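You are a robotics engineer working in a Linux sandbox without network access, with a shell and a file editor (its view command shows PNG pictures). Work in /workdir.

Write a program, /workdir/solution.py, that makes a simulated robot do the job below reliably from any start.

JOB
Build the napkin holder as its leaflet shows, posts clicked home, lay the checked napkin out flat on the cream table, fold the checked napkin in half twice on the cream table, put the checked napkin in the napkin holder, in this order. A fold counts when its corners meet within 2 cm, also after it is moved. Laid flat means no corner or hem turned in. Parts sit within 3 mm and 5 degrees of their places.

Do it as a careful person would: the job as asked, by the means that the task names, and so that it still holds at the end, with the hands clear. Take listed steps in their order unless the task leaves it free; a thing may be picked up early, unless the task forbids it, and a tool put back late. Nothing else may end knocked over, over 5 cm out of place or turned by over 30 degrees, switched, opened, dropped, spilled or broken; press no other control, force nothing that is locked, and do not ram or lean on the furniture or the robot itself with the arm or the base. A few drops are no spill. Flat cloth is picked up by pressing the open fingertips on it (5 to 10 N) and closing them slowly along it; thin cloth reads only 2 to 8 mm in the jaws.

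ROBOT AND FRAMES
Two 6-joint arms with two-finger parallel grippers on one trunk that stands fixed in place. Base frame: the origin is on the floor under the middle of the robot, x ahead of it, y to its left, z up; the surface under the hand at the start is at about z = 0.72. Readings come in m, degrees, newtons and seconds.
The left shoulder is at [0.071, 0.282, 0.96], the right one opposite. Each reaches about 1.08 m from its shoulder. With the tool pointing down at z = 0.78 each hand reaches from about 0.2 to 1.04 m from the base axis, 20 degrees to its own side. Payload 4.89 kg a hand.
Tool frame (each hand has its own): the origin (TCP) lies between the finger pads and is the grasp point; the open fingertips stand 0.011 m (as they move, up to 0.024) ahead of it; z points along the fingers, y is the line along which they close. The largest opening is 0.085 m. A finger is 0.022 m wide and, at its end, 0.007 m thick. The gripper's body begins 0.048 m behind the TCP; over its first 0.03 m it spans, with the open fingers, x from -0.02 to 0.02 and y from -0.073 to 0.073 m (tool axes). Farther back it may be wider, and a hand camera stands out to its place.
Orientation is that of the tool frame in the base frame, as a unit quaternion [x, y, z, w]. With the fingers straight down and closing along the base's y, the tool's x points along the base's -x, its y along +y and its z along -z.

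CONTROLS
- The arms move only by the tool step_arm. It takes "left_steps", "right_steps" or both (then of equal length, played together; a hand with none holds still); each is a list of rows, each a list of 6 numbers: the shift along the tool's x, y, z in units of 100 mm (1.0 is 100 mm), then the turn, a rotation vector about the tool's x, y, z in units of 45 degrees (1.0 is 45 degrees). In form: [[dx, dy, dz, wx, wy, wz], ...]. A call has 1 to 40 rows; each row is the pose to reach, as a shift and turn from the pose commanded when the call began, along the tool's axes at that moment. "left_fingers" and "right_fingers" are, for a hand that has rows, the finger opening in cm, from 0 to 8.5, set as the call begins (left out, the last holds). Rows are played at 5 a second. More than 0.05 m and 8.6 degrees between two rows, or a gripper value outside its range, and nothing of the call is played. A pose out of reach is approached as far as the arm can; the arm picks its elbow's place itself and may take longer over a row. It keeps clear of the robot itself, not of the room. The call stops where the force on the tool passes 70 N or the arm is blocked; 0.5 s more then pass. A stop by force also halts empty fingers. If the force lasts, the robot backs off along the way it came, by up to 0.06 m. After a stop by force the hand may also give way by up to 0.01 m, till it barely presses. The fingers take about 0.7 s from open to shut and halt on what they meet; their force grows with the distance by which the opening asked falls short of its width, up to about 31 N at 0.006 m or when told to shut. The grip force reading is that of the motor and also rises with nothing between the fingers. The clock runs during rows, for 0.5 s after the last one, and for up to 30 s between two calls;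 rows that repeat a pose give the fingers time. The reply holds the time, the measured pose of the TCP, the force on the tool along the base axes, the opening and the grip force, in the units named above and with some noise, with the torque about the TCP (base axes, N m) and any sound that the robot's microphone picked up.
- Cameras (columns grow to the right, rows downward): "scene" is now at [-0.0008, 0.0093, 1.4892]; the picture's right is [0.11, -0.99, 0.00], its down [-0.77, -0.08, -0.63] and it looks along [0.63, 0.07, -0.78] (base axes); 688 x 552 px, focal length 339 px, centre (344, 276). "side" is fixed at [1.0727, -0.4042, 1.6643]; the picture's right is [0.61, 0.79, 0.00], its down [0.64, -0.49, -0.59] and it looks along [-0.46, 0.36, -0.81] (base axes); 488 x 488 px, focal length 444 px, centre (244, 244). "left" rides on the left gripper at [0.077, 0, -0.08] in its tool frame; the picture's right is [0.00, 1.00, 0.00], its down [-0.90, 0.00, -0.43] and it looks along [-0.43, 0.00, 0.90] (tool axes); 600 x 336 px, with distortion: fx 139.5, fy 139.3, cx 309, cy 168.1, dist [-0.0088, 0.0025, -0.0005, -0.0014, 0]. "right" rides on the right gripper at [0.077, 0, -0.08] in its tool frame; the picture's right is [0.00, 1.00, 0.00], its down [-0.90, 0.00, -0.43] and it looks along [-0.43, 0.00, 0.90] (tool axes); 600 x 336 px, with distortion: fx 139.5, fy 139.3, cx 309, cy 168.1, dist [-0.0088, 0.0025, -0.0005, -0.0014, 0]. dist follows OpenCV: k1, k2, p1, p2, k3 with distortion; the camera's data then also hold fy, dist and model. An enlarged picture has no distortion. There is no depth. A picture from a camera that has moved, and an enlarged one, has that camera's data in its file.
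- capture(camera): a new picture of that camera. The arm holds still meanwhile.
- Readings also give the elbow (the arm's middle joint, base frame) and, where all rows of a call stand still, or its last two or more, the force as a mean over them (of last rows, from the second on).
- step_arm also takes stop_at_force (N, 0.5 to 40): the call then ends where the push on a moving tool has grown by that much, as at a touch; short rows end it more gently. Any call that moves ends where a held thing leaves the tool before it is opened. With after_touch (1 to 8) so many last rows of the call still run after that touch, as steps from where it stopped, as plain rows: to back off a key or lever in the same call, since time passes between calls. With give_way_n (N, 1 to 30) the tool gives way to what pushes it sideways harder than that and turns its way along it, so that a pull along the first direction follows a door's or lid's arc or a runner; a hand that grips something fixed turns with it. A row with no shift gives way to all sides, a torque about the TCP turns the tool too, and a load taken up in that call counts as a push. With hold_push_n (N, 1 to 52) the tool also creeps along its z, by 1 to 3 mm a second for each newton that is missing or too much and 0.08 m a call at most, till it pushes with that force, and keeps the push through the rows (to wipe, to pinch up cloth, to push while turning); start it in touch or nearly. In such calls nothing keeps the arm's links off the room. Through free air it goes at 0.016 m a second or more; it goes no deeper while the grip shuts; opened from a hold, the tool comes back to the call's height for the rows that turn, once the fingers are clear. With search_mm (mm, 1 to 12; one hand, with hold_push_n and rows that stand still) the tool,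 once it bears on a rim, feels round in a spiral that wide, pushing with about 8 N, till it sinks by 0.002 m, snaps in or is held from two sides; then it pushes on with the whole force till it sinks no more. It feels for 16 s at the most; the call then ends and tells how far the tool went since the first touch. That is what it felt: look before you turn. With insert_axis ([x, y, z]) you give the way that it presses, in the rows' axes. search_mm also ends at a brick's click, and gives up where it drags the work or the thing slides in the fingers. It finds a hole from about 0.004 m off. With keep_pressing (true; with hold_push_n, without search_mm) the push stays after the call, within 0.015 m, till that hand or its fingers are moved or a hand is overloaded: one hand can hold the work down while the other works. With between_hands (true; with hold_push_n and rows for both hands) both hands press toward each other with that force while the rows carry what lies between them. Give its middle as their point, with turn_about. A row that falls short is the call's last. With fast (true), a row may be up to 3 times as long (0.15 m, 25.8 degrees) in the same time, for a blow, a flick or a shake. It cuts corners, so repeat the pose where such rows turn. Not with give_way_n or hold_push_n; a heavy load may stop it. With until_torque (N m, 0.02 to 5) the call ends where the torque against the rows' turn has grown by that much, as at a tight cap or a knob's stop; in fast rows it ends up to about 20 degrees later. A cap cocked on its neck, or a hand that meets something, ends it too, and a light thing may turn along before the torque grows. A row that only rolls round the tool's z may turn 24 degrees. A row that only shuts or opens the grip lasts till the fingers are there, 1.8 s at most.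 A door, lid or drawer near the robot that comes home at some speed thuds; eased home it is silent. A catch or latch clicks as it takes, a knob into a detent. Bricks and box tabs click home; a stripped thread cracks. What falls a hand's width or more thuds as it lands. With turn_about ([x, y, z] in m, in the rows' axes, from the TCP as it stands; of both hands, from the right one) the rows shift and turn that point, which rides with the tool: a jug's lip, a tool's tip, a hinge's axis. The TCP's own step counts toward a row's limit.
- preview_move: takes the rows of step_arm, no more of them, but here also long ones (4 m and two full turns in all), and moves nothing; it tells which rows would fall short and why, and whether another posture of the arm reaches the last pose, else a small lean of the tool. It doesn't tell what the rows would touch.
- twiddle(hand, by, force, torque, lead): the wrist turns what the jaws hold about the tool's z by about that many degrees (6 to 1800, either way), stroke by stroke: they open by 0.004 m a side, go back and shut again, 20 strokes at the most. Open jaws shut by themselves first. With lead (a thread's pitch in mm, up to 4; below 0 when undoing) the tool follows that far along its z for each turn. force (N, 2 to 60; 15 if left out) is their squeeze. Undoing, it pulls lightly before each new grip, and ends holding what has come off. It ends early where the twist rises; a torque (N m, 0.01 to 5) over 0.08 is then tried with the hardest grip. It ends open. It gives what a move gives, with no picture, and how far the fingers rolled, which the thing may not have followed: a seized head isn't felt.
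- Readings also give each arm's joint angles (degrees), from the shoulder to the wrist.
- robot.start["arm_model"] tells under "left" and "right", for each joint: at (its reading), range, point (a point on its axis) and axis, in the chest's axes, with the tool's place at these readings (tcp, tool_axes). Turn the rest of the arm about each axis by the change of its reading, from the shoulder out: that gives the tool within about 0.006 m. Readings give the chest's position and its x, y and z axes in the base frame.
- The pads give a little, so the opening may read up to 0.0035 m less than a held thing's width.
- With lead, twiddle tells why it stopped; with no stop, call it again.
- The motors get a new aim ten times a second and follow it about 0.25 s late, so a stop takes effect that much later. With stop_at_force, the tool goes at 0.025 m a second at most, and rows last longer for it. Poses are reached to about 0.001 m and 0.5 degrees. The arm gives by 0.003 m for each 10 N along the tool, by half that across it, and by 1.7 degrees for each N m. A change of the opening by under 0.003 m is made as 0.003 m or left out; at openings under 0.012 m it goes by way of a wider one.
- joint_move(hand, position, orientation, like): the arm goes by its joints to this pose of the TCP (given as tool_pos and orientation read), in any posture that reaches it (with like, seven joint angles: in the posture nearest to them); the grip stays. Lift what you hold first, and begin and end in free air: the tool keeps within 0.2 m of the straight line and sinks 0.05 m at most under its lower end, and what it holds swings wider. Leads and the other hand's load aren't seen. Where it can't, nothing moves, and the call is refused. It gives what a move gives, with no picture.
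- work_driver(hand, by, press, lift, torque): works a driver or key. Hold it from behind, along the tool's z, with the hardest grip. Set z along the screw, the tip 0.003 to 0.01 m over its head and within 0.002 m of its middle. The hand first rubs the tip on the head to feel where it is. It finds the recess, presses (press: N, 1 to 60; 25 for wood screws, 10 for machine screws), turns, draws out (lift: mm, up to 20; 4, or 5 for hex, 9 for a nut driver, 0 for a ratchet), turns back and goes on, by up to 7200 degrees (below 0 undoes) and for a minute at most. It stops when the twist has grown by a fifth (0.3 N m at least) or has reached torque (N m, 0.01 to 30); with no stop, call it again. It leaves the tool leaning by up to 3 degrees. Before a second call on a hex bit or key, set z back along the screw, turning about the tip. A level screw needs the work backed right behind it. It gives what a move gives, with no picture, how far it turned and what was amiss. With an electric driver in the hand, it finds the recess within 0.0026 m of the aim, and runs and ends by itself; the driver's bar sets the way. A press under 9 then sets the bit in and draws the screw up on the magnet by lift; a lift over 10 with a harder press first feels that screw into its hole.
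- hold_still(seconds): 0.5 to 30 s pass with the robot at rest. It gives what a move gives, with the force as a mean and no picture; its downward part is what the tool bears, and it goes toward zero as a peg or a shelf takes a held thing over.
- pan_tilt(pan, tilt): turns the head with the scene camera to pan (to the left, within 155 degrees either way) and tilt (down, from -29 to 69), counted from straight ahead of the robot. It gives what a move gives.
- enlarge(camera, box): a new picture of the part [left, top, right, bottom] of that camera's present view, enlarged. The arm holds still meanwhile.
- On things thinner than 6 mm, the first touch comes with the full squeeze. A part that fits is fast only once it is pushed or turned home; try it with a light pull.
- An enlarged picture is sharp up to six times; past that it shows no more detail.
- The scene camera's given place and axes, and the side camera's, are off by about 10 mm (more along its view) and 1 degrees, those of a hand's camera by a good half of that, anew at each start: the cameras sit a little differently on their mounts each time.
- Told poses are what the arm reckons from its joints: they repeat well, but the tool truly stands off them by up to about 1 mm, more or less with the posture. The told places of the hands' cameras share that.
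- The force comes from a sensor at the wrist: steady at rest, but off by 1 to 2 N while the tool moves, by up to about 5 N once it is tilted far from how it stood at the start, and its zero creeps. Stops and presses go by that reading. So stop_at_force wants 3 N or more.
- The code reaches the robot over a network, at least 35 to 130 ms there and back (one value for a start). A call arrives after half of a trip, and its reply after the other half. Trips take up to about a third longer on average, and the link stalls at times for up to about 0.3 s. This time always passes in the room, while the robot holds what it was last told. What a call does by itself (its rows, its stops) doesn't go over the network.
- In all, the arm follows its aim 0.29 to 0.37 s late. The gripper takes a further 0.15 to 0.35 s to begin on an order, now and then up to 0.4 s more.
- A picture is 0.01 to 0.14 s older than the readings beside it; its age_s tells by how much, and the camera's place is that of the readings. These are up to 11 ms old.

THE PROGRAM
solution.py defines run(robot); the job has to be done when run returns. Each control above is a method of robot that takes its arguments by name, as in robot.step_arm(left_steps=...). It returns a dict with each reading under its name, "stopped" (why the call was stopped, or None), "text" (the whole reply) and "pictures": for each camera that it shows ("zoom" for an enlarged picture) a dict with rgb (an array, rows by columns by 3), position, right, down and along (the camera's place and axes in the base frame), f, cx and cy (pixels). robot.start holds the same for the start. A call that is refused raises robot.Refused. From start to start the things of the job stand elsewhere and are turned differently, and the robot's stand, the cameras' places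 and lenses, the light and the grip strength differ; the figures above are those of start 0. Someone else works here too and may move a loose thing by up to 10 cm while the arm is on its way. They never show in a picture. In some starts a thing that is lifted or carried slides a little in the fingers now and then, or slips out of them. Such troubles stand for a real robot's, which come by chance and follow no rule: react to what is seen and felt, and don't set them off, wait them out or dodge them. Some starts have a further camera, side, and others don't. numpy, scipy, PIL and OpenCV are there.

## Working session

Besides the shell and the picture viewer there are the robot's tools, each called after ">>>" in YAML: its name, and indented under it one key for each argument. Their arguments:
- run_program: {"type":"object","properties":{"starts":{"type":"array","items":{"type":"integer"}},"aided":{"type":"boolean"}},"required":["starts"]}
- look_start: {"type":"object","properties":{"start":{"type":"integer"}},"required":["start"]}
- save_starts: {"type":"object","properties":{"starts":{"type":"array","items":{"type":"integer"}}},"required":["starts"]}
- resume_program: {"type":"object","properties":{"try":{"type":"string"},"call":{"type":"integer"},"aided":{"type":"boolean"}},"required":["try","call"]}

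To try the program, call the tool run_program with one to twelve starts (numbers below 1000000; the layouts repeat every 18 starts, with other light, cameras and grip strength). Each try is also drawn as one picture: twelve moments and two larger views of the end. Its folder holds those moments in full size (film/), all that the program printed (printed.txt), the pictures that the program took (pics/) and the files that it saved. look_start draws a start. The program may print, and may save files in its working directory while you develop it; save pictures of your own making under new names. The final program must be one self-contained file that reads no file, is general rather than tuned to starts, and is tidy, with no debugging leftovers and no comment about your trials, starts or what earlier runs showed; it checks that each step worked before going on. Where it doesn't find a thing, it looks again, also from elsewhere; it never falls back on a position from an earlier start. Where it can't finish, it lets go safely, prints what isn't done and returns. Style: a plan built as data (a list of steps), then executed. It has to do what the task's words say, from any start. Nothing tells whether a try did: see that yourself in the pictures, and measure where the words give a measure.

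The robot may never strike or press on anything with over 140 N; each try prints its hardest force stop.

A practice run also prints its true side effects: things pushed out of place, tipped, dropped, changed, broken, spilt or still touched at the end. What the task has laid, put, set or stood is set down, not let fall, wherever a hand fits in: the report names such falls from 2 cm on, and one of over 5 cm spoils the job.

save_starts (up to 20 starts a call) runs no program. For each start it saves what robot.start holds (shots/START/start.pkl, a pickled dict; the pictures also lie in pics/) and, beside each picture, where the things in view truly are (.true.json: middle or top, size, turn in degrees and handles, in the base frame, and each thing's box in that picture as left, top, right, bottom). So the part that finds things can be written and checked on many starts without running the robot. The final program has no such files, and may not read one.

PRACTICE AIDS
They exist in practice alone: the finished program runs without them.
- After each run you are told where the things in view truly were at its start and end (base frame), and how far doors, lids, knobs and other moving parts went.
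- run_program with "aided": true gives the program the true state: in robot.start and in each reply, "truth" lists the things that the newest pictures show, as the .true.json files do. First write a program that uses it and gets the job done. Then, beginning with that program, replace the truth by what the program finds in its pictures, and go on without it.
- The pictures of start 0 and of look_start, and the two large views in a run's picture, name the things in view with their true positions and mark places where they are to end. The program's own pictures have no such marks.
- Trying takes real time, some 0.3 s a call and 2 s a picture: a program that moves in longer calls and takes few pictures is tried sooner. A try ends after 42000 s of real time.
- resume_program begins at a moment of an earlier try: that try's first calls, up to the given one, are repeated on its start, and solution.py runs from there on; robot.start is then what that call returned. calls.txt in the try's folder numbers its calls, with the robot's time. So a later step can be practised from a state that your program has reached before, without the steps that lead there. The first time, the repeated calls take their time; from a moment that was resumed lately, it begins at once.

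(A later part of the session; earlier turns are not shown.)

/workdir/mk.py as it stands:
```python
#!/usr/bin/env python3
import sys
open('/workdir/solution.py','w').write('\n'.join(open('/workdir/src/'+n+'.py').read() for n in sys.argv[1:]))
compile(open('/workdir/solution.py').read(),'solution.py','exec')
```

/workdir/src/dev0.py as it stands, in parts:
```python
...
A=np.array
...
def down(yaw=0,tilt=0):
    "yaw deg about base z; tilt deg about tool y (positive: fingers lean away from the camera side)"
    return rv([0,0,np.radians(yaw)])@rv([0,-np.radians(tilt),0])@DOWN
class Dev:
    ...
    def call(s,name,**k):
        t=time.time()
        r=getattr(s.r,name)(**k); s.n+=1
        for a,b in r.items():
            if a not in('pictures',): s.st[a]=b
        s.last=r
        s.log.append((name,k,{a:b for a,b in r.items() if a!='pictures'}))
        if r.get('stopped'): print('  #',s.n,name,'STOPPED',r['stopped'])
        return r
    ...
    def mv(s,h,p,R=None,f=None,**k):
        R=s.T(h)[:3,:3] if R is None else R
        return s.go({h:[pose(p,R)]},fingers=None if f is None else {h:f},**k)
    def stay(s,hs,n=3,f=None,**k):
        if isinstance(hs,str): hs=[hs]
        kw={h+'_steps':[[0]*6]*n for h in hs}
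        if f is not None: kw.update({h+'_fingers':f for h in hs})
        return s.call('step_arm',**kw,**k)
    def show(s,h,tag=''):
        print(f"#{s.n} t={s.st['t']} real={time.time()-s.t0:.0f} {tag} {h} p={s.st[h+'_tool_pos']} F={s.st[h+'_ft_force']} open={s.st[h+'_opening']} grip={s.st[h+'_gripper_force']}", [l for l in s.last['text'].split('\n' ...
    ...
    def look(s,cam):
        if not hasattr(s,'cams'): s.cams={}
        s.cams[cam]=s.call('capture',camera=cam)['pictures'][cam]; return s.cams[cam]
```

>>> run_program:
  starts: [13,4,7,9]
  aided: true

```text
start 13: the program ran to its end; ended at 18 s after 15 calls; force stops 0; side effects: none; picture: runs/004_start13/film.png
truly, at the start (base frame, m): oak slat middle [0.737, 0.072, 0.736], turned -90.0 degrees; oak slat middle [0.691, 0.088, 0.736], turned -86.0 degrees; oak slat middle [0.927, -0.212, 0.736], turned -176.0 degrees; oak slat middle [0.916, -0.137, 0.736], turned 167.0 degrees; grooved post middle [0.754, -0.136, 0.744], turned -85.0 degrees; grooved post middle [0.742, -0.278, 0.735], turned -118.0 degrees; grooved post middle [0.748, -0.334, 0.735], turned 35.0 degrees; grooved post middle [0.674, -0.138, 0.735], turned 145.0 degrees; checked napkin middle [0.894, 0.387, 0.741], its own corners [[0.839, 0.386, 0.723], [0.945, 0.301, 0.722], [0.872, 0.421, 0.758], [0.827, 0.497, 0.721]], 17% lying open; cream table top [0.985, -0.27, 0.72], turned -90.0 degrees; napkin holder top [0.89, 0.045, 0.732], turned -90.0 degrees
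truly, at the end (base frame, m): oak slat middle [0.737, 0.072, 0.736], turned -90.0 degrees; oak slat middle [0.691, 0.088, 0.736], turned -86.0 degrees; oak slat middle [0.927, -0.212, 0.736], turned -176.0 degrees; oak slat middle [0.916, -0.137, 0.736], turned 167.0 degrees; grooved post middle [0.754, -0.136, 0.744], turned -85.0 degrees; grooved post middle [0.742, -0.278, 0.735], turned -118.0 degrees; grooved post middle [0.748, -0.334, 0.735], turned 35.0 degrees; grooved post middle [0.674, -0.138, 0.735], turned 145.0 degrees; checked napkin middle [0.894, 0.387, 0.741], its own corners [[0.839, 0.386, 0.723], [0.945, 0.301, 0.722], [0.872, 0.421, 0.758], [0.827, 0.497, 0.721]], 17% lying open; cream table top [0.985, -0.27, 0.72], turned -90.0 degrees; napkin holder top [0.89, 0.045, 0.732], turned -90.0 degrees; napkin holder middle [0.89, 0.045, 0.73], turned -90.0 degrees
#1 t=2.6 real=2  right p=[0.7773, -0.0668, 0.799] F=[0.4, 0.0, -0.5] open=0.0305 grip=0.0 []
#3 t=3.5 real=3  right p=[0.779, -0.0671, 0.7665] F=[0.0, -0.2, 0.2] open=0.0305 grip=0.1 []
#5 t=5.0 real=5  right p=[0.7776, -0.0675, 0.7794] F=[-0.1, -0.2, -0.5] open=0.0 grip=17.3 []
  # 6 step_arm STOPPED stopped in row 11 (right hand): the force on the tool changed by as much as was asked; the commanded pose now lies on the row's line, as far along as the tool got
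#6 t=7.8 real=7 peg top right p=[0.7779, -0.0672, 0.7649] F=[-0.3, -0.1, 0.8] open=0.0 grip=17.5 ["stopped in row 11 (right hand): the force on the tool changed by as much as was asked; the commanded pose now lies on the row's line, as far along as the tool got"]
  # 10 step_arm STOPPED stopped in row 6 (right hand): the force on the tool changed by as much as was asked; the commanded pose now lies on the row's line, as far along as the tool got
#10 t=12.7 real=12 base top right p=[0.8401, 0.0452, 0.7561] F=[-0.4, -0.1, 0.9] open=0.0 grip=17.0 ["stopped in row 6 (right hand): the force on the tool changed by as much as was asked; the commanded pose now lies on the row's line, as far along as the tool got"]
#11 t=14.1 real=13 press right p=[0.8401, 0.0453, 0.7561] F=[-4.4, -2.4, 19.0] open=0.0 grip=17.3 []
#12 t=15.6 real=15 drag right p=[0.8398, 0.0789, 0.7561] F=[-2.0, -12.4, 21.1] open=0.0 grip=17.1 ['right hand out of reach, approached as far as the arm can: row 4 (row 4: joint 3 at its end (1 is at the shoulder); short by 0.001 m and 0.0 degrees)']
#13 t=16.4 real=16 drag right p=[0.8396, 0.0801, 0.7562] F=[-1.0, -11.7, 18.8] open=0.0 grip=16.5 ['right hand out of reach, approached as far as the arm can: row 1 (row 1: joint 3 at its end (1 is at the shoulder); short by 0.008 m and 0.0 degrees)']
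[{'name': 'napkin holder', 'top': [0.89, 0.045, 0.732], 'size': [0.204, 0.204], 'yaw': -90.0}, {'name': 'napkin holder', 'centre': [0.89, 0.045, 0.73], 'size': [0.254, 0.254, 0.021], 'yaw': -90.0, 'tilt': 0, 'foot_top_z': [0.72, 0.741]}]
1798824320.7097192

start 4: the program ran to its end; ended at 18 s after 15 calls; force stops 0; side effects: none; picture: runs/004_start4/film.png
truly, at the start (base frame, m): oak slat middle [0.427, -0.317, 0.736], turned -87.0 degrees; oak slat middle [0.388, -0.315, 0.736], turned -93.0 degrees; oak slat middle [0.605, -0.526, 0.736], turned 5.0 degrees; oak slat middle [0.613, -0.565, 0.736], turned 0.0 degrees; grooved post middle [0.5, -0.647, 0.735], turned 38.0 degrees; grooved post middle [0.418, -0.613, 0.735], turned -121.0 degrees; grooved post middle [0.614, -0.704, 0.735], turned 95.0 degrees; grooved post middle [0.608, -0.634, 0.735], turned 73.0 degrees; checked napkin middle [0.578, 0.047, 0.739], its own corners [[0.524, 0.048, 0.728], [0.571, -0.053, 0.723], [0.582, 0.127, 0.744], [0.543, 0.164, 0.721]], 19% lying open; cream table top [0.685, -0.67, 0.72], turned -90.0 degrees; napkin holder top [0.59, -0.355, 0.732], turned -90.0 degrees; napkin holder middle [0.59, -0.355, 0.73], turned -90.0 degrees
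truly, at the end (base frame, m): oak slat middle [0.427, -0.317, 0.736], turned -87.0 degrees; oak slat middle [0.388, -0.315, 0.736], turned -93.0 degrees; oak slat middle [0.605, -0.526, 0.736], turned 5.0 degrees; oak slat middle [0.613, -0.565, 0.736], turned 0.0 degrees; grooved post middle [0.5, -0.647, 0.735], turned 38.0 degrees; grooved post middle [0.418, -0.613, 0.735], turned -121.0 degrees; grooved post middle [0.614, -0.704, 0.735], turned 95.0 degrees; grooved post middle [0.608, -0.634, 0.735], turned 73.0 degrees; checked napkin middle [0.578, 0.047, 0.739], its own corners [[0.524, 0.048, 0.728], [0.571, -0.053, 0.723], [0.582, 0.127, 0.744], [0.543, 0.164, 0.721]], 19% lying open; cream table top [0.685, -0.67, 0.72], turned -90.0 degrees; napkin holder top [0.59, -0.355, 0.732], turned -90.0 degrees; napkin holder middle [0.59, -0.355, 0.73], turned -90.0 degrees; napkin holder leaflet middle [0.869, -0.462, 0.853], turned -100.0 degrees
#1 t=2.1 real=2  right p=[0.4779, -0.467, 0.8] F=[-0.7, -0.3, 0.2] open=0.0302 grip=0.1 []
#3 t=3.1 real=3  right p=[0.4773, -0.4668, 0.7654] F=[-0.7, 0.1, 0.9] open=0.0302 grip=0.1 []
#5 t=4.7 real=5  right p=[0.4782, -0.4674, 0.7797] F=[-0.5, -0.9, -0.7] open=0.0 grip=30.5 []
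  # 6 step_arm STOPPED stopped in row 10 (right hand): the force on the tool changed by as much as was asked; the commanded pose now lies on the row's line, as far along as the tool got
#6 t=7.3 real=7 peg top right p=[0.4781, -0.467, 0.765] F=[-1.2, 0.0, 1.0] open=0.0 grip=31.6 ["stopped in row 10 (right hand): the force on the tool changed by as much as was asked; the commanded pose now lies on the row's line, as far along as the tool got"]
  # 10 step_arm STOPPED stopped in row 6 (right hand): the force on the tool changed by as much as was asked; the commanded pose now lies on the row's line, as far along as the tool got
#10 t=12.4 real=12 base top right p=[0.5401, -0.3551, 0.7562] F=[-0.8, 0.3, 1.5] open=0.0 grip=31.6 ["stopped in row 6 (right hand): the force on the tool changed by as much as was asked; the commanded pose now lies on the row's line, as far along as the tool got"]
#11 t=13.9 real=14 press right p=[0.54, -0.3551, 0.7561] F=[-6.8, 0.6, 19.1] open=0.0 grip=31.7 []
#12 t=15.4 real=16 drag right p=[0.5402, -0.3179, 0.7559] F=[-6.4, -9.9, 18.6] open=0.0 grip=31.5 []
#13 t=17.0 real=17 drag right p=[0.5404, -0.2791, 0.756] F=[-6.6, -12.5, 23.0] open=0.0 grip=31.6 []
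[{'name': 'napkin holder', 'top': [0.59, -0.355, 0.732], 'size': [0.204, 0.204], 'yaw': -90.0}, {'name': 'napkin holder', 'centre': [0.59, -0.355, 0.73], 'size': [0.254, 0.254, 0.021], 'yaw': -90.0, 'tilt': 0, 'foot_top_z': [0.72, 0.741]}]
1798824326.570142

start 7: the program ran to its end; ended at 19 s after 15 calls; force stops 0; side effects: none; picture: runs/004_start7/film.png
truly, at the start (base frame, m): oak slat middle [0.28, -0.111, 0.736], turned -94.0 degrees; oak slat middle [0.234, -0.118, 0.736], turned 96.0 degrees; oak slat middle [0.431, -0.274, 0.736], turned -1.0 degrees; oak slat middle [0.463, -0.315, 0.736], turned 0.0 degrees; grooved post middle [0.349, -0.465, 0.735], turned 113.0 degrees; grooved post middle [0.281, -0.339, 0.735], turned -110.0 degrees; grooved post middle [0.453, -0.394, 0.735], turned -45.0 degrees; grooved post middle [0.252, -0.271, 0.735], turned 173.0 degrees; checked napkin middle [0.447, 0.315, 0.741], its own corners [[0.399, 0.328, 0.722], [0.473, 0.229, 0.721], [0.461, 0.373, 0.746], [0.404, 0.431, 0.722]], 21% lying open; cream table top [0.535, -0.42, 0.72], turned -90.0 degrees; napkin holder top [0.44, -0.105, 0.732], turned -90.0 degrees; napkin holder leaflet middle [0.684, -0.355, 0.853], turned -91.0 degrees; napkin holder middle [0.44, -0.105, 0.73], turned -90.0 degrees
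truly, at the end (base frame, m): oak slat middle [0.28, -0.111, 0.736], turned -94.0 degrees; oak slat middle [0.234, -0.118, 0.736], turned 96.0 degrees; oak slat middle [0.431, -0.274, 0.736], turned -1.0 degrees; oak slat middle [0.463, -0.315, 0.736], turned 0.0 degrees; grooved post middle [0.349, -0.465, 0.735], turned 113.0 degrees; grooved post middle [0.281, -0.339, 0.735], turned -110.0 degrees; grooved post middle [0.453, -0.394, 0.735], turned -45.0 degrees; grooved post middle [0.252, -0.271, 0.735], turned 173.0 degrees; checked napkin middle [0.447, 0.315, 0.741], its own corners [[0.399, 0.328, 0.722], [0.473, 0.229, 0.721], [0.461, 0.373, 0.746], [0.404, 0.431, 0.722]], 21% lying open; cream table top [0.535, -0.42, 0.72], turned -90.0 degrees; napkin holder top [0.44, -0.105, 0.732], turned -90.0 degrees; napkin holder middle [0.44, -0.105, 0.73], turned -90.0 degrees; napkin holder leaflet middle [0.684, -0.355, 0.853], turned -91.0 degrees
#1 t=2.9 real=2  right p=[0.3276, -0.2172, 0.8004] F=[0.9, -0.3, -0.1] open=0.0304 grip=0.1 []
#3 t=4.0 real=4  right p=[0.3274, -0.2172, 0.7649] F=[-0.2, 0.5, -0.2] open=0.0304 grip=0.0 []
#5 t=5.6 real=5  right p=[0.3285, -0.2167, 0.7798] F=[0.4, 0.2, -0.8] open=0.0 grip=19.3 []
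  # 6 step_arm STOPPED stopped in row 10 (right hand): the force on the tool changed by as much as was asked; the commanded pose now lies on the row's line, as far along as the tool got
#6 t=8.2 real=8 peg top right p=[0.3286, -0.2165, 0.7651] F=[0.7, 0.1, 0.8] open=0.0 grip=19.7 ["stopped in row 10 (right hand): the force on the tool changed by as much as was asked; the commanded pose now lies on the row's line, as far along as the tool got"]
  # 10 step_arm STOPPED stopped in row 5 (right hand): the force on the tool changed by as much as was asked; the commanded pose now lies on the row's line, as far along as the tool got
#10 t=13.0 real=12 base top right p=[0.3896, -0.1049, 0.7561] F=[0.0, 0.2, 0.4] open=0.0 grip=19.1 ["stopped in row 5 (right hand): the force on the tool changed by as much as was asked; the commanded pose now lies on the row's line, as far along as the tool got"]
#11 t=14.7 real=14 press right p=[0.3896, -0.1049, 0.7561] F=[-3.3, -2.9, 19.9] open=0.0 grip=19.3 []
#12 t=16.1 real=16 drag right p=[0.389, -0.0673, 0.7559] F=[-4.6, -11.7, 21.2] open=0.0 grip=19.2 []
#13 t=17.6 real=18 drag right p=[0.3896, -0.0271, 0.756] F=[-5.1, -11.2, 20.4] open=0.0 grip=19.3 []
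[{'name': 'napkin holder', 'top': [0.44, -0.105, 0.732], 'size': [0.204, 0.204], 'yaw': -90.0}, {'name': 'napkin holder', 'centre': [0.44, -0.105, 0.73], 'size': [0.254, 0.254, 0.021], 'yaw': -90.0, 'tilt': 0, 'foot_top_z': [0.72, 0.741]}]
1798824325.6417665

start 9: the program ran to its end; ended at 19 s after 15 calls; force stops 0; side effects: none; picture: runs/004_start9/film.png
truly, at the start (base frame, m): oak slat middle [0.331, 0.16, 0.736], turned 90.0 degrees; oak slat middle [0.282, 0.166, 0.736], turned -102.0 degrees; oak slat middle [0.518, -0.016, 0.736], turned 4.0 degrees; oak slat middle [0.513, -0.129, 0.736], turned 29.0 degrees; grooved post middle [0.407, -0.273, 0.735], turned 31.0 degrees; grooved post middle [0.356, -0.192, 0.735], turned -154.0 degrees; grooved post middle [0.325, -0.008, 0.735], turned -26.0 degrees; grooved post middle [0.323, -0.083, 0.735], turned 136.0 degrees; checked napkin middle [0.484, 0.549, 0.739], its own corners [[0.437, 0.563, 0.731], [0.495, 0.455, 0.724], [0.521, 0.632, 0.739], [0.471, 0.677, 0.721]], 17% lying open; cream table top [0.585, -0.17, 0.72], turned -90.0 degrees; napkin holder top [0.49, 0.145, 0.732], turned -90.0 degrees; napkin holder leaflet middle [0.784, -0.056, 0.853], turned -81.0 degrees; napkin holder middle [0.49, 0.145, 0.73], turned -90.0 degrees
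truly, at the end (base frame, m): oak slat middle [0.331, 0.16, 0.736], turned 90.0 degrees; oak slat middle [0.282, 0.166, 0.736], turned -102.0 degrees; oak slat middle [0.518, -0.016, 0.736], turned 4.0 degrees; oak slat middle [0.513, -0.129, 0.736], turned 29.0 degrees; grooved post middle [0.407, -0.273, 0.735], turned 31.0 degrees; grooved post middle [0.356, -0.192, 0.735], turned -154.0 degrees; grooved post middle [0.325, -0.008, 0.735], turned -26.0 degrees; grooved post middle [0.323, -0.083, 0.735], turned 136.0 degrees; checked napkin middle [0.484, 0.549, 0.739], its own corners [[0.437, 0.563, 0.731], [0.495, 0.455, 0.724], [0.521, 0.632, 0.739], [0.471, 0.677, 0.721]], 17% lying open; cream table top [0.585, -0.17, 0.72], turned -90.0 degrees; napkin holder top [0.49, 0.145, 0.732], turned -90.0 degrees; napkin holder middle [0.49, 0.145, 0.73], turned -90.0 degrees; napkin holder leaflet middle [0.784, -0.056, 0.853], turned -81.0 degrees
#1 t=2.3 real=2  right p=[0.3778, 0.0326, 0.8005] F=[-0.2, -0.4, 0.4] open=0.03 grip=0.0 []
#3 t=3.4 real=3  right p=[0.3779, 0.033, 0.7653] F=[-0.2, -0.3, 0.5] open=0.03 grip=0.0 []
#5 t=5.0 real=5  right p=[0.3778, 0.0331, 0.7795] F=[-0.3, -0.9, 0.1] open=0.0 grip=22.7 []
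  # 6 step_arm STOPPED stopped in row 10 (right hand): the force on the tool changed by as much as was asked; the commanded pose now lies on the row's line, as far along as the tool got
#6 t=7.7 real=7 peg top right p=[0.3786, 0.0333, 0.7652] F=[0.4, -0.3, 0.5] open=0.0 grip=23.5 ["stopped in row 10 (right hand): the force on the tool changed by as much as was asked; the commanded pose now lies on the row's line, as far along as the tool got"]
  # 10 step_arm STOPPED stopped in row 6 (right hand): the force on the tool changed by as much as was asked; the commanded pose now lies on the row's line, as far along as the tool got
#10 t=12.9 real=11 base top right p=[0.4401, 0.1441, 0.7561] F=[0.0, -0.3, 0.6] open=0.0 grip=23.0 ["stopped in row 6 (right hand): the force on the tool changed by as much as was asked; the commanded pose now lies on the row's line, as far along as the tool got"]
#11 t=14.4 real=13 press right p=[0.4401, 0.1442, 0.7561] F=[-4.8, -4.8, 18.6] open=0.0 grip=23.5 []
#12 t=15.9 real=15 drag right p=[0.4403, 0.1824, 0.7561] F=[-1.6, -11.5, 19.2] open=0.0 grip=23.5 []
#13 t=17.4 real=17 drag right p=[0.4407, 0.2229, 0.7562] F=[-3.8, -11.8, 20.0] open=0.0 grip=23.4 []
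[{'name': 'napkin holder', 'top': [0.49, 0.145, 0.732], 'size': [0.204, 0.204], 'yaw': -90.0}, {'name': 'napkin holder', 'centre': [0.49, 0.145, 0.73], 'size': [0.254, 0.254, 0.021], 'yaw': -90.0, 'tilt': 0, 'foot_top_z': [0.72, 0.741]}]
1798824324.3465254
```

```bash
cd /workdir
sed -i "s/if r.get('stopped'): print('  #',s.n,name,'STOPPED',r\['stopped'\])/if r.get('stopped') and 'as much as was asked' not in r['stopped']: print('  #',s.n,name,'STOPPED',r['stopped'][:150])/; s/\[l for l in s.last\['text'\].split('\\\\n') if not l.startswith((/[l[:140] for l in s.last['text'].split('\\\\n') if 'as much as was asked' not in l and not l.startswith((/" src/dev0.py; grep -n "as much" src/dev0.py | cut -c1-80
cat > src/e2.py <<'EOF'
def run(robot):
    d=Dev(robot); h='left'
    b=[t for t in d.st['truth'] if t['name']=='napkin holder' and 'top' in t][0]; c=A(b['top'])
    p=c+[0,0.127+0.02,0]
    d.mv(h,[p[0],p[1],0.80],down(0),f=0)
    d.mv(h,[p[0],p[1],0.748],down(0)); d.show(h)
    d.mv(h,d.p(h)+[0,-0.025,0],speed=0.004,stop_at_force=15); d.show(h,'push')
    d.mv(h,d.p(h)+[0,-0.01,0],speed=0.002,stop_at_force=10); d.show(h,'push')
    d.mv(h,d.p(h)+[0,0.02,0])
    d.mv(h,d.p(h)+[0,0,0.1]); d.look('scene')
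    print([t for t in d.st['truth'] if t['name']=='napkin holder'])
EOF
./mk.py dev0 e2
```

```text
24:        if r.get('stopped') and 'as much as was asked' not in r['stopped']: p
65:        print(f"#{s.n} t={s.st['t']} real={time.time()-s.t0:.0f} {tag} {h} p=
```

>>> run_program:
  starts: [7]
  aided: true

```text
start 7: the program ran to its end; ended at 8 s after 7 calls; force stops 0; side effects: none; picture: runs/005_start7/film.png
truly, at the start (base frame, m): oak slat middle [0.28, -0.111, 0.736], turned -94.0 degrees; oak slat middle [0.234, -0.118, 0.736], turned 96.0 degrees; oak slat middle [0.431, -0.274, 0.736], turned -1.0 degrees; oak slat middle [0.463, -0.315, 0.736], turned 0.0 degrees; grooved post middle [0.349, -0.465, 0.735], turned 113.0 degrees; grooved post middle [0.281, -0.339, 0.735], turned -110.0 degrees; grooved post middle [0.453, -0.394, 0.735], turned -45.0 degrees; grooved post middle [0.252, -0.271, 0.735], turned 173.0 degrees; checked napkin middle [0.447, 0.315, 0.741], its own corners [[0.399, 0.328, 0.722], [0.473, 0.229, 0.721], [0.461, 0.373, 0.746], [0.404, 0.431, 0.722]], 21% lying open; cream table top [0.535, -0.42, 0.72], turned -90.0 degrees; napkin holder top [0.44, -0.105, 0.732], turned -90.0 degrees; napkin holder leaflet middle [0.684, -0.355, 0.853], turned -91.0 degrees; napkin holder middle [0.44, -0.105, 0.73], turned -90.0 degrees
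truly, at the end (base frame, m): oak slat middle [0.28, -0.111, 0.736], turned -94.0 degrees; oak slat middle [0.234, -0.118, 0.736], turned 96.0 degrees; oak slat middle [0.431, -0.274, 0.736], turned -1.0 degrees; oak slat middle [0.463, -0.315, 0.736], turned 0.0 degrees; grooved post middle [0.349, -0.465, 0.735], turned 113.0 degrees; grooved post middle [0.281, -0.339, 0.735], turned -110.0 degrees; grooved post middle [0.453, -0.394, 0.735], turned -45.0 degrees; grooved post middle [0.252, -0.271, 0.735], turned 173.0 degrees; checked napkin middle [0.447, 0.315, 0.741], its own corners [[0.399, 0.328, 0.722], [0.473, 0.229, 0.721], [0.461, 0.373, 0.746], [0.404, 0.431, 0.722]], 21% lying open; cream table top [0.535, -0.42, 0.72], turned -90.0 degrees; napkin holder top [0.44, -0.107, 0.732], turned -90.0 degrees; napkin holder middle [0.44, -0.107, 0.73], turned -90.0 degrees; napkin holder leaflet middle [0.684, -0.355, 0.853], turned -91.0 degrees
#2 t=3.2 real=2  left p=[0.4398, 0.0419, 0.7479] F=[-0.3, -0.8, 0.5] open=0.0 grip=21.4 []
#3 t=5.0 real=4 push left p=[0.4395, 0.0313, 0.7494] F=[-0.5, -0.9, 1.8] open=0.0 grip=22.2 []
#4 t=6.2 real=5 push left p=[0.4394, 0.0312, 0.7481] F=[-0.3, -0.4, -0.2] open=0.0 grip=21.6 []
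[{'name': 'napkin holder', 'top': [0.44, -0.107, 0.732], 'size': [0.204, 0.204], 'yaw': -90.0}, {'name': 'napkin holder', 'centre': [0.44, -0.107, 0.73], 'size': [0.254, 0.254, 0.021], 'yaw': -90.0, 'tilt': 0, 'foot_top_z': [0.72, 0.741]}]
```

```bash
cd /workdir; cat > src/e2.py <<'EOF'
def run(robot):
    d=Dev(robot); h='left'
    b=[t for t in d.st['truth'] if t['name']=='napkin holder' and 'top' in t][0]; c=A(b['top'])
    p=c+[-0.0,-0.0,0]
    p=c+[0.127+0.025,0.06,0]
    p=c+[-0.127-0.022,0.11,0]
    h='right'
    p=c+[0.112,-0.112,0]
    d.mv(h,[p[0],p[1],0.80],down(0),f=2.5)
    d.mv(h,[p[0],p[1],0.757],down(0)); d.stay(h,4,f=0); d.show(h)
    for i in range(4):
        d.mv(h,d.p(h)+[0,0.02,0],speed=0.004,stop_at_force=38); d.show(h,'push')
    d.mv(h,d.p(h)+[0,0.02,0],speed=0.004); d.show(h,'push')
    d.stay(h,3,f=3)
    d.mv(h,d.p(h)+[0,0,0.1]); d.look('scene')
    print([t for t in d.st['truth'] if t['name']=='napkin holder'])
EOF
./mk.py dev0 e2
```

```text
(no output)
```

>>> run_program:
  starts: [7]
  aided: true

```text
start 7: the program ran to its end; ended at 18 s after 11 calls; force stops 0; side effects: none; picture: runs/006_start7/film.png
truly, at the start (base frame, m): oak slat middle [0.28, -0.111, 0.736], turned -94.0 degrees; oak slat middle [0.234, -0.118, 0.736], turned 96.0 degrees; oak slat middle [0.431, -0.274, 0.736], turned -1.0 degrees; oak slat middle [0.463, -0.315, 0.736], turned 0.0 degrees; grooved post middle [0.349, -0.465, 0.735], turned 113.0 degrees; grooved post middle [0.281, -0.339, 0.735], turned -110.0 degrees; grooved post middle [0.453, -0.394, 0.735], turned -45.0 degrees; grooved post middle [0.252, -0.271, 0.735], turned 173.0 degrees; checked napkin middle [0.447, 0.315, 0.741], its own corners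 [[0.399, 0.328, 0.722], [0.473, 0.229, 0.721], [0.461, 0.373, 0.746], [0.404, 0.431, 0.722]], 21% lying open; cream table top [0.535, -0.42, 0.72], turned -90.0 degrees; napkin holder top [0.44, -0.105, 0.732], turned -90.0 degrees; napkin holder leaflet middle [0.684, -0.355, 0.853], turned -91.0 degrees; napkin holder middle [0.44, -0.105, 0.73], turned -90.0 degrees
truly, at the end (base frame, m): oak slat middle [0.276, -0.111, 0.736], turned -91.0 degrees; oak slat middle [0.234, -0.118, 0.736], turned 96.0 degrees; oak slat middle [0.431, -0.274, 0.736], turned -1.0 degrees; oak slat middle [0.463, -0.315, 0.736], turned 0.0 degrees; grooved post middle [0.349, -0.465, 0.735], turned 113.0 degrees; grooved post middle [0.281, -0.339, 0.735], turned -110.0 degrees; grooved post middle [0.453, -0.394, 0.735], turned -45.0 degrees; grooved post middle [0.252, -0.271, 0.735], turned 173.0 degrees; checked napkin middle [0.447, 0.315, 0.741], its own corners [[0.399, 0.328, 0.722], [0.473, 0.229, 0.721], [0.461, 0.373, 0.746], [0.404, 0.431, 0.722]], 21% lying open; cream table top [0.535, -0.42, 0.72], turned -90.0 degrees; napkin holder top [0.42, -0.037, 0.732], turned -77.0 degrees; napkin holder middle [0.42, -0.037, 0.73], turned -77.0 degrees; napkin holder leaflet middle [0.684, -0.355, 0.853], turned -91.0 degrees
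#3 t=5.6 real=5  right p=[0.5525, -0.2156, 0.7568] F=[0.0, 5.2, -0.6] open=0.008 grip=27.0 []
#4 t=7.3 real=8 push right p=[0.5536, -0.2, 0.7564] F=[3.3, -8.4, -0.4] open=0.008 grip=26.6 []
#5 t=9.0 real=10 push right p=[0.5539, -0.1802, 0.7566] F=[3.1, -8.5, -0.1] open=0.0084 grip=26.5 []
#6 t=10.7 real=12 push right p=[0.5535, -0.1599, 0.7563] F=[1.9, -8.3, 0.1] open=0.0087 grip=27.1 []
#7 t=12.4 real=15 push right p=[0.5539, -0.1398, 0.7565] F=[2.5, -8.3, -1.0] open=0.0091 grip=26.9 []
#8 t=14.1 real=17 push right p=[0.5539, -0.1195, 0.7564] F=[3.0, -7.1, -0.5] open=0.0097 grip=26.6 []
[{'name': 'napkin holder', 'top': [0.42, -0.037, 0.732], 'size': [0.204, 0.204], 'yaw': -77.0}, {'name': 'napkin holder', 'centre': [0.42, -0.037, 0.73], 'size': [0.254, 0.254, 0.021], 'yaw': -77.0, 'tilt': 0, 'foot_top_z': [0.72, 0.741]}]
```

```bash
cd /workdir
cat > src/core.py <<'EOF'
import itertools

import cv2
import numpy as np
from scipy import ndimage, optimize
from scipy.spatial.transform import Rotation

HANDS = ("left", "right")
TABLE = 0.72
UP = np.array([0.0, 0.0, 1.0])
DOWN = np.diag([-1.0, 1.0, -1.0])
TIP = 0.024


class Trouble(Exception):
    """A step did not work out."""


# ---------------------------------------------------------------- geometry

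def vec(*values):
    return np.array(values, float)


def norm(v):
    return float(np.linalg.norm(v))


def unit(v):
    return np.asarray(v, float) / max(norm(v), 1e-12)


def at_height(p, z):
    return vec(p[0], p[1], z)


def heading(v):
    return float(np.degrees(np.arctan2(v[1], v[0])))


def direction(degrees):
    return vec(np.cos(np.radians(degrees)), np.sin(np.radians(degrees)), 0)


def wrap(degrees, period=360.0):
    return (degrees + period / 2) % period - period / 2


def rotation(rotvec):
    return cv2.Rodrigues(np.asarray(rotvec, float))[0]


def turn(axis, degrees):
    return rotation(unit(axis) * np.radians(degrees))


def pose(position, axes=None):
    frame = np.eye(4)
    frame[:3, 3] = position
    if axes is not None:
        frame[:3, :3] = axes
    return frame


def shifted(frame, shift):
    return pose(frame[:3, 3] + shift, frame[:3, :3])


def apply(frame, points):
    return np.asarray(points) @ frame[:3, :3].T + frame[:3, 3]


def facing(yaw, tilt=0.0, lean=0.0):
    """Tool axes: fingers down and the camera's back towards `yaw`; `tilt` swings the fingertips
    forward about the closing line, `lean` swings them to the left."""
    return turn(UP, yaw) @ turn((1, 0, 0), lean) @ turn((0, 1, 0), -tilt) @ DOWN


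def swing_and_yaw(axes):
    pivot = np.cross(-UP, axes[:, 2])
    swing = unit(pivot) * np.arctan2(norm(pivot), -axes[2, 2])
    return swing, heading(-(rotation(-swing) @ axes)[:, 0])


# ---------------------------------------------------------------- the arms

class Arm:
    """Closed-form inverse kinematics of one arm, elbow up, from the robot's own arm model."""

    def __init__(self, name, start):
        model = start["arm_model"][name]
        points = np.array(model["point"]) + start["chest position"]
        across = unit(model["axis"][1])
        flat = [p - across * (p @ across) for p in points]
        self.mirror = vec(1, -1 if name == "left" else 1, 1)
        self.root = points[0]
        self.upper, self.fore = norm(flat[3] - flat[1]), norm(flat[4] - flat[3])
        self.side = abs((points[5] - points[0]) @ across)
        self.wrist = abs((points[6] - points[5]) @ unit(model["axis"][5]))
        self.hand = abs((np.array(model["tcp"]) - model["point"][5]) @ unit(model["axis"][6]))
        self.limits = np.delete(np.array(model["range"]), 2, 0)

    def solve(self, frame):
        """Joint angles and the places of shoulder, elbow, forearm's end and two wrist joints."""
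        x, z = frame[:3, 0] * self.mirror, frame[:3, 2] * self.mirror
        centre = (frame[:3, 3] - self.root) * self.mirror - z * self.hand
        if np.hypot(*centre[:2]) < self.side + 0.05:
            return None
        pan = heading(centre) - np.degrees(np.arcsin(self.side / np.hypot(*centre[:2])))
        out, across = direction(pan), direction(pan + 90)
        link = unit(np.cross(z, across))
        end = centre - link * self.wrist - across * self.side
        bend = (end @ end - self.upper ** 2 - self.fore ** 2) / (2 * self.upper * self.fore)
        if abs(bend) >= 1:
            return None
        elbow = np.arccos(bend)
        lift = np.arctan2(end @ out, end[2]) - np.arctan2(self.fore * np.sin(elbow), self.upper + self.fore * bend)
        pitch = np.degrees(lift + elbow) - wrap(np.degrees(np.arctan2(link @ out, link[2])) - 90)
        roll = np.degrees(np.arctan2(np.cross(x, link) @ z, -x @ link))
        angles = vec(pan, np.degrees(lift), np.degrees(elbow), pitch, np.degrees(np.arccos(z @ across)), roll)
        knee = self.upper * (out * np.sin(lift) + UP * np.cos(lift))
        places = np.array([across * self.side, knee, end, end + across * self.side, centre])
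        return angles, places * self.mirror + self.root

    def margin(self, frame):
        """Degrees left to the nearest joint limit or singular posture; below 0 if out of reach."""
        solution = self.solve(frame)
        if solution is None:
            return -90.0
        q = solution[0]
        return float(min((q - self.limits[:, 0]).min(), (self.limits[:, 1] - q).min(),
                         q[2] - 10, q[4] - 20, 160 - q[4]))

    def yaw(self, frame):
        """The tool's yaw, counted so that a straight change of it keeps the last joint in range."""
        yaw = swing_and_yaw(frame[:3, :3])[1]
        solution = self.solve(frame)
        rough = heading(frame[:3, 3] - self.root) if solution is None else \
            (solution[0][0] - solution[0][5]) * self.mirror[1]
        return rough + wrap(yaw - rough)

    def line(self, begin, end):
        """The pose as a function of the share of the way, and the turn in degrees."""
        swings = [swing_and_yaw(f[:3, :3])[0] for f in (begin, end)]
        yaws = [self.yaw(f) for f in (begin, end)]

        def between(s):
            axes = rotation(swings[0] + s * (swings[1] - swings[0])) @ facing(yaws[0] + s * (yaws[1] - yaws[0]))
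            return pose(begin[:3, 3] + s * (end[:3, 3] - begin[:3, 3]), axes)

        stops = [between(s)[:3, :3] for s in np.linspace(0, 1, 5)]
        return between, 4 * max(np.degrees(Rotation.from_matrix(a.T @ b).magnitude())
                                for a, b in zip(stops, stops[1:]))


class Rig:
    """The robot's calls, in poses of the base frame."""

    def __init__(self, robot):
        self.robot = robot
        self.state = dict(robot.start)
        self.arms = {hand: Arm(hand, robot.start) for hand in HANDS}

    def call(self, name, **arguments):
        reply = getattr(self.robot, name)(**arguments)
        self.state.update(reply)
        return reply

    def tool(self, hand):
        return pose(self.state[hand + "_tool_pos"], Rotation.from_quat(self.state[hand + "_orientation"]).as_matrix())

    def place(self, hand):
        return np.array(self.state[hand + "_tool_pos"])

    def force(self, hand):
        return np.array(self.state[hand + "_ft_force"])

    def opening(self, hand):
        return self.state[hand + "_opening"]

    def rows(self, paths, speed):
        """Cut the hands' paths, which have equally many stops, into rows that they play together."""
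        rows = {hand: [] for hand in paths}
        last = {hand: self.tool(hand) for hand in paths}
        for stops in zip(*paths.values()):
            goal = dict(zip(paths, stops))
            lines = {hand: self.arms[hand].line(last[hand], goal[hand]) for hand in paths}
            count = max(max(norm(goal[h][:3, 3] - last[h][:3, 3]) * 5 / speed, lines[h][1] / 8.2) for h in paths)
            count = max(1, int(np.ceil(count - 0.02)))
            for hand in paths:
                rows[hand] += [lines[hand][0](k / count) for k in range(1, count + 1)]
            last = goal
        return rows

    def follow(self, paths, speed=0.24, fingers=None, rest=0, **options):
        """Move along straight pieces at `speed` (m/s); `fingers` is an opening in m."""
        rows = self.rows(paths, speed)
        rows = {hand: frames + frames[-1:] * rest for hand, frames in rows.items()}
        origin = {hand: self.tool(hand) for hand in paths}
        for first in range(0, len(next(iter(rows.values()))), 40):
            arguments = dict(options)
            for hand, frames in rows.items():
                steps = [np.linalg.inv(origin[hand]) @ frame for frame in frames[first:first + 40]]
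                arguments[hand + "_steps"] = [
                    np.r_[s[:3, 3] * 10, Rotation.from_matrix(s[:3, :3]).as_rotvec() * 4 / np.pi].tolist()
                    for s in steps]
                origin[hand] = origin[hand] @ steps[-1]
                if fingers is not None:
                    arguments[hand + "_fingers"] = 100 * float(fingers)
            reply = self.call("step_arm", **arguments)
            if reply["stopped"]:
                break
        return reply

    def move(self, hand, *stops, **options):
        return self.follow({hand: stops}, **options)

    def nudge(self, hand, shift, **options):
        return self.move(hand, shifted(self.tool(hand), shift), **options)

    def stay(self, hands, rows=2, fingers=None, **options):
        for hand in [hands] if isinstance(hands, str) else hands:
            options[hand + "_steps"] = [[0.0] * 6] * rows
            if fingers is not None:
                options[hand + "_fingers"] = 100 * float(fingers)
        return self.call("step_arm", **options)
EOF
cat > src/dev.py <<'EOF'
import os, time, pickle
np.set_printoptions(precision=4, suppress=True, linewidth=150)
START = int(os.getcwd().split('start')[-1].split('_')[0]) if 'start' in os.getcwd() else -1
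T0 = time.time()
_call = Rig.call
def _logged(self, name, **k):
    r = _call(self, name, **k)
    self.n = getattr(self, 'n', 0) + 1
    extra = [l for l in r['text'].split('\n') if not l.startswith(('t:', 'left_', 'right_', 'chest', 'head', 'left j', 'right j')) and 'times; it has' not in l]
    with open('log.txt', 'a') as f:
        f.write(f"#{self.n} t={self.state['t']} real={time.time()-T0:.0f} {name} " + str({a: (len(b) if a.endswith('_steps') else b) for a, b in k.items()}) + ''.join(
            f" | {h[0]} {self.state[h+'_tool_pos']} F{self.state[h+'_ft_force']} o={self.state[h+'_opening']} g={self.state[h+'_gripper_force']}" for h in HANDS if h + '_steps' in k) + ' ' + ' / '.join(extra) + '\n')
    return r
Rig.call = _logged
def note(*a):
    with open('log.txt', 'a') as f:
        print('   >>', *a, file=f)
def truth(rig, name):
    return [t for t in rig.state.get('truth', []) if t['name'] == name]
def snap(rig, cam, p, rad, tag):
    "dev picture about world point p"
    if cam in HANDS:
        c = dict(f=139.5, cx=309, cy=168); d = apply(np.linalg.inv(rig.tool(cam)), p) - vec(.077, 0, -.08)
        v = vec(d[1], d @ vec(-.903, 0, -.43), d @ vec(-.43, 0, .903)); W, H = 600, 336
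    else:
        if not hasattr(rig, 'sc') or rig.sc[0] != rig.state['head pan, tilt']:
            rig.sc = rig.state['head pan, tilt'], rig.call('capture', camera='scene')['pictures']['scene']
        c = rig.sc[1]; d = p - c['position']; v = vec(d @ c['right'], d @ c['down'], d @ c['along']); H, W = c['rgb'].shape[:2]
    u = c['cx'] + c['f'] * v[0] / v[2]; w = c['cy'] + c['f'] * v[1] / v[2]; r = c['f'] * rad / v[2]
    rx = min(r * W / H, W / 2); r = min(r, H / 2); u = np.clip(u, rx, W - rx); w = np.clip(w, r, H - r)
    pic = rig.call('enlarge', camera=cam, box=[int(u - rx), int(w - r), int(u + rx), int(w + r)])['pictures']['zoom']
    cv2.imwrite(f's{rig.n:03d}_{tag}.png', pic['rgb'][:, :, ::-1])
    return pic
EOF
python3 - <<'EOF'
exec(open('/workdir/src/core.py').read())
import pickle
np.set_printoptions(precision=2,suppress=True)
for i in (0,14):
    s=pickle.load(open(f'/workdir/shots/{i}/start.pkl','rb'))
    for h in HANDS:
        a=Arm(h,s); T=pose(s[h+'_tool_pos'],Rotation.from_quat(s[h+'_orientation']).as_matrix())
        q,p=a.solve(T); print(h,q,s[h+'_joint angles'],p[1],s[h+'_elbow'],a.yaw(T),a.margin(T))
print(a.upper,a.fore,a.side,a.wrist,a.hand)
print(facing(0,30)[:,2],facing(0,0,30)[:,2], a.yaw(pose([.6,-.2,.8],facing(170))), a.solve(pose([.6,-.2,.8],facing(100,20,10)))[0])
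EOF
```

```text
left [ -4.81  17.18  94.21 111.5   89.99  -4.81] [-4.8, 17.2, 0.0, 94.1, 111.4, 90.0, -4.8] [0.19 0.43 1.37] [0.1858, 0.4239, 1.3659] -1.1546319456101628e-14 69.79282039543538
right [ 14.66   8.41 102.38 110.79  90.    14.66] [14.7, 8.4, 0.0, 102.3, 110.7, 90.0, 14.6] [ 0.12 -0.4   1.38] [0.1189, -0.3968, 1.38] 1.0658141036401503e-14 61.61922828847766
left [ 28.56  22.01  79.78 101.79  90.    28.56] [28.6, 22.0, 0.0, 79.8, 101.8, 90.0, 28.6] [0.2  0.34 1.35] [0.1961, 0.3382, 1.3539] -1.0658141036401503e-14 69.7764488376305
right [-88.4    1.77  98.45 100.22  90.   -88.4 ] [-88.4, 1.7, 0.0, 98.5, 100.3, 90.0, -88.4] [ 0.06 -0.43  1.38] [0.0671, -0.4329, 1.385] 0.0 65.54766253156129
0.4249955760704385 0.39202771306334533 0.13404807229959473 0.10000641963998304 0.2420302678984869
[ 0.5   0.   -0.87] [ 0.    0.5  -0.87] 170.0 [  1.07  31.28 103.58 121.83  71.79 -99.26]
```

```bash
cd /workdir; cat > src/cl0.py <<'EOF'
def best_axes(rig, hand, p, yaw, tilts=(0, 10, 20, 30, 40, 50)):
    for t in tilts:
        for y in (yaw, yaw + 180):
            y = wrap(y)
            for s in (1, -1):
                F = pose(p, facing(y, s * t))
                if rig.arms[hand].margin(F) > 8 and abs(y) <= 100:
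                    return F
    raise Trouble('reach')
def pinch(rig, frames, opening=0.04, push=7):
    "frames: hand -> pose with the fingertip point on the table"
    tcp = {h: shifted(F, -F[:3, 2] * 0.0225) for h, F in frames.items()}
    rig.follow({h: [shifted(F, UP * 0.09), shifted(F, UP * 0.012)] for h, F in tcp.items()}, fingers=opening)
    rig.stay(list(frames), 6, hold_push_n=push)
    rig.stay(list(frames), 5, fingers=0, hold_push_n=push)
def corners(rig):
    return np.array(truth(rig, 'checked napkin')[0]['own_corners'])
def overview(rig, W, tag):
    pic = snap(rig, 'scene', W, 0.25, tag); t = truth(rig, 'checked napkin')
    note(tag, t and (t[0]['own_corners'], t[0]['lies_open'], t[0]['top_z']))
    return pic
def pair(c, half, z, tilt=0, lean=0, yaw=0):
    return {'left': pose(vec(c[0], c[1] + half, z), facing(yaw, tilt, 0) if not lean else turn((1,0,0), -lean) @ facing(yaw, tilt)),
            'right': pose(vec(c[0], c[1] - half, z), facing(-yaw, tilt, 0) if not lean else turn((1,0,0), lean) @ facing(-yaw, tilt))}
def both(rig, *stops, **k):
    return rig.follow({h: [s[h] for s in stops] for h in HANDS}, **k)
EOF
cat > src/e3.py <<'EOF'
def run(robot):
    rig = Rig(robot)
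    tb = truth(rig, 'cream table')[0]['top']; near = tb[0] - 0.34; by = tb[1] + 0.315
    W = vec(near + 0.22, by + 0.40, TABLE)
    rig.call('pan_tilt', pan=heading(W), tilt=50)
    overview(rig, W, 'begin')
    c = corners(rig); mid = np.array(truth(rig, 'checked napkin')[0]['centre'])
    fr = {}
    for h, k in (('left', 3), ('right', 1)):
        u = unit(at_height(mid - c[k], 0)); p = at_height(c[k] + u * 0.02, TABLE)
        F = best_axes(rig, h, p + UP * 0.03, heading(u) + 90); F[:3, 3] = p; fr[h] = F
    pinch(rig, fr)
    overview(rig, W, 'pinched')
    rig.follow({h: [shifted(rig.tool(h), UP * 0.15)] for h in HANDS})
    X = near + 0.33
    both(rig, pair((X, W[1]), 0.13, 1.10, 30))
    overview(rig, vec(X, W[1], 0.95), 'lifted')
    both(rig, pair((X, W[1]), 0.22, 1.10, 30), stop_at_force=3)
    half = norm(rig.place('left') - rig.place('right')) / 2; note('half', half)
    overview(rig, vec(X, W[1], 0.95), 'taut')
    half -= 0.003
    both(rig, pair((X, W[1]), half, 0.96, 30), pair((near + 0.10, W[1]), half, 0.77, 30), pair((near + 0.06, W[1]), half, 0.75, 30), speed=0.15)
    overview(rig, W, 'laid')
    rig.stay(HANDS, 3, fingers=0.04)
    rig.follow({h: [shifted(rig.tool(h), UP * 0.1), shifted(rig.tool(h), vec(0, 0.15 if h == 'left' else -0.15, 0.3))] for h in HANDS})
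    overview(rig, W, 'free')
EOF
./mk.py core dev cl0 e3
```

```text
(no output)
```

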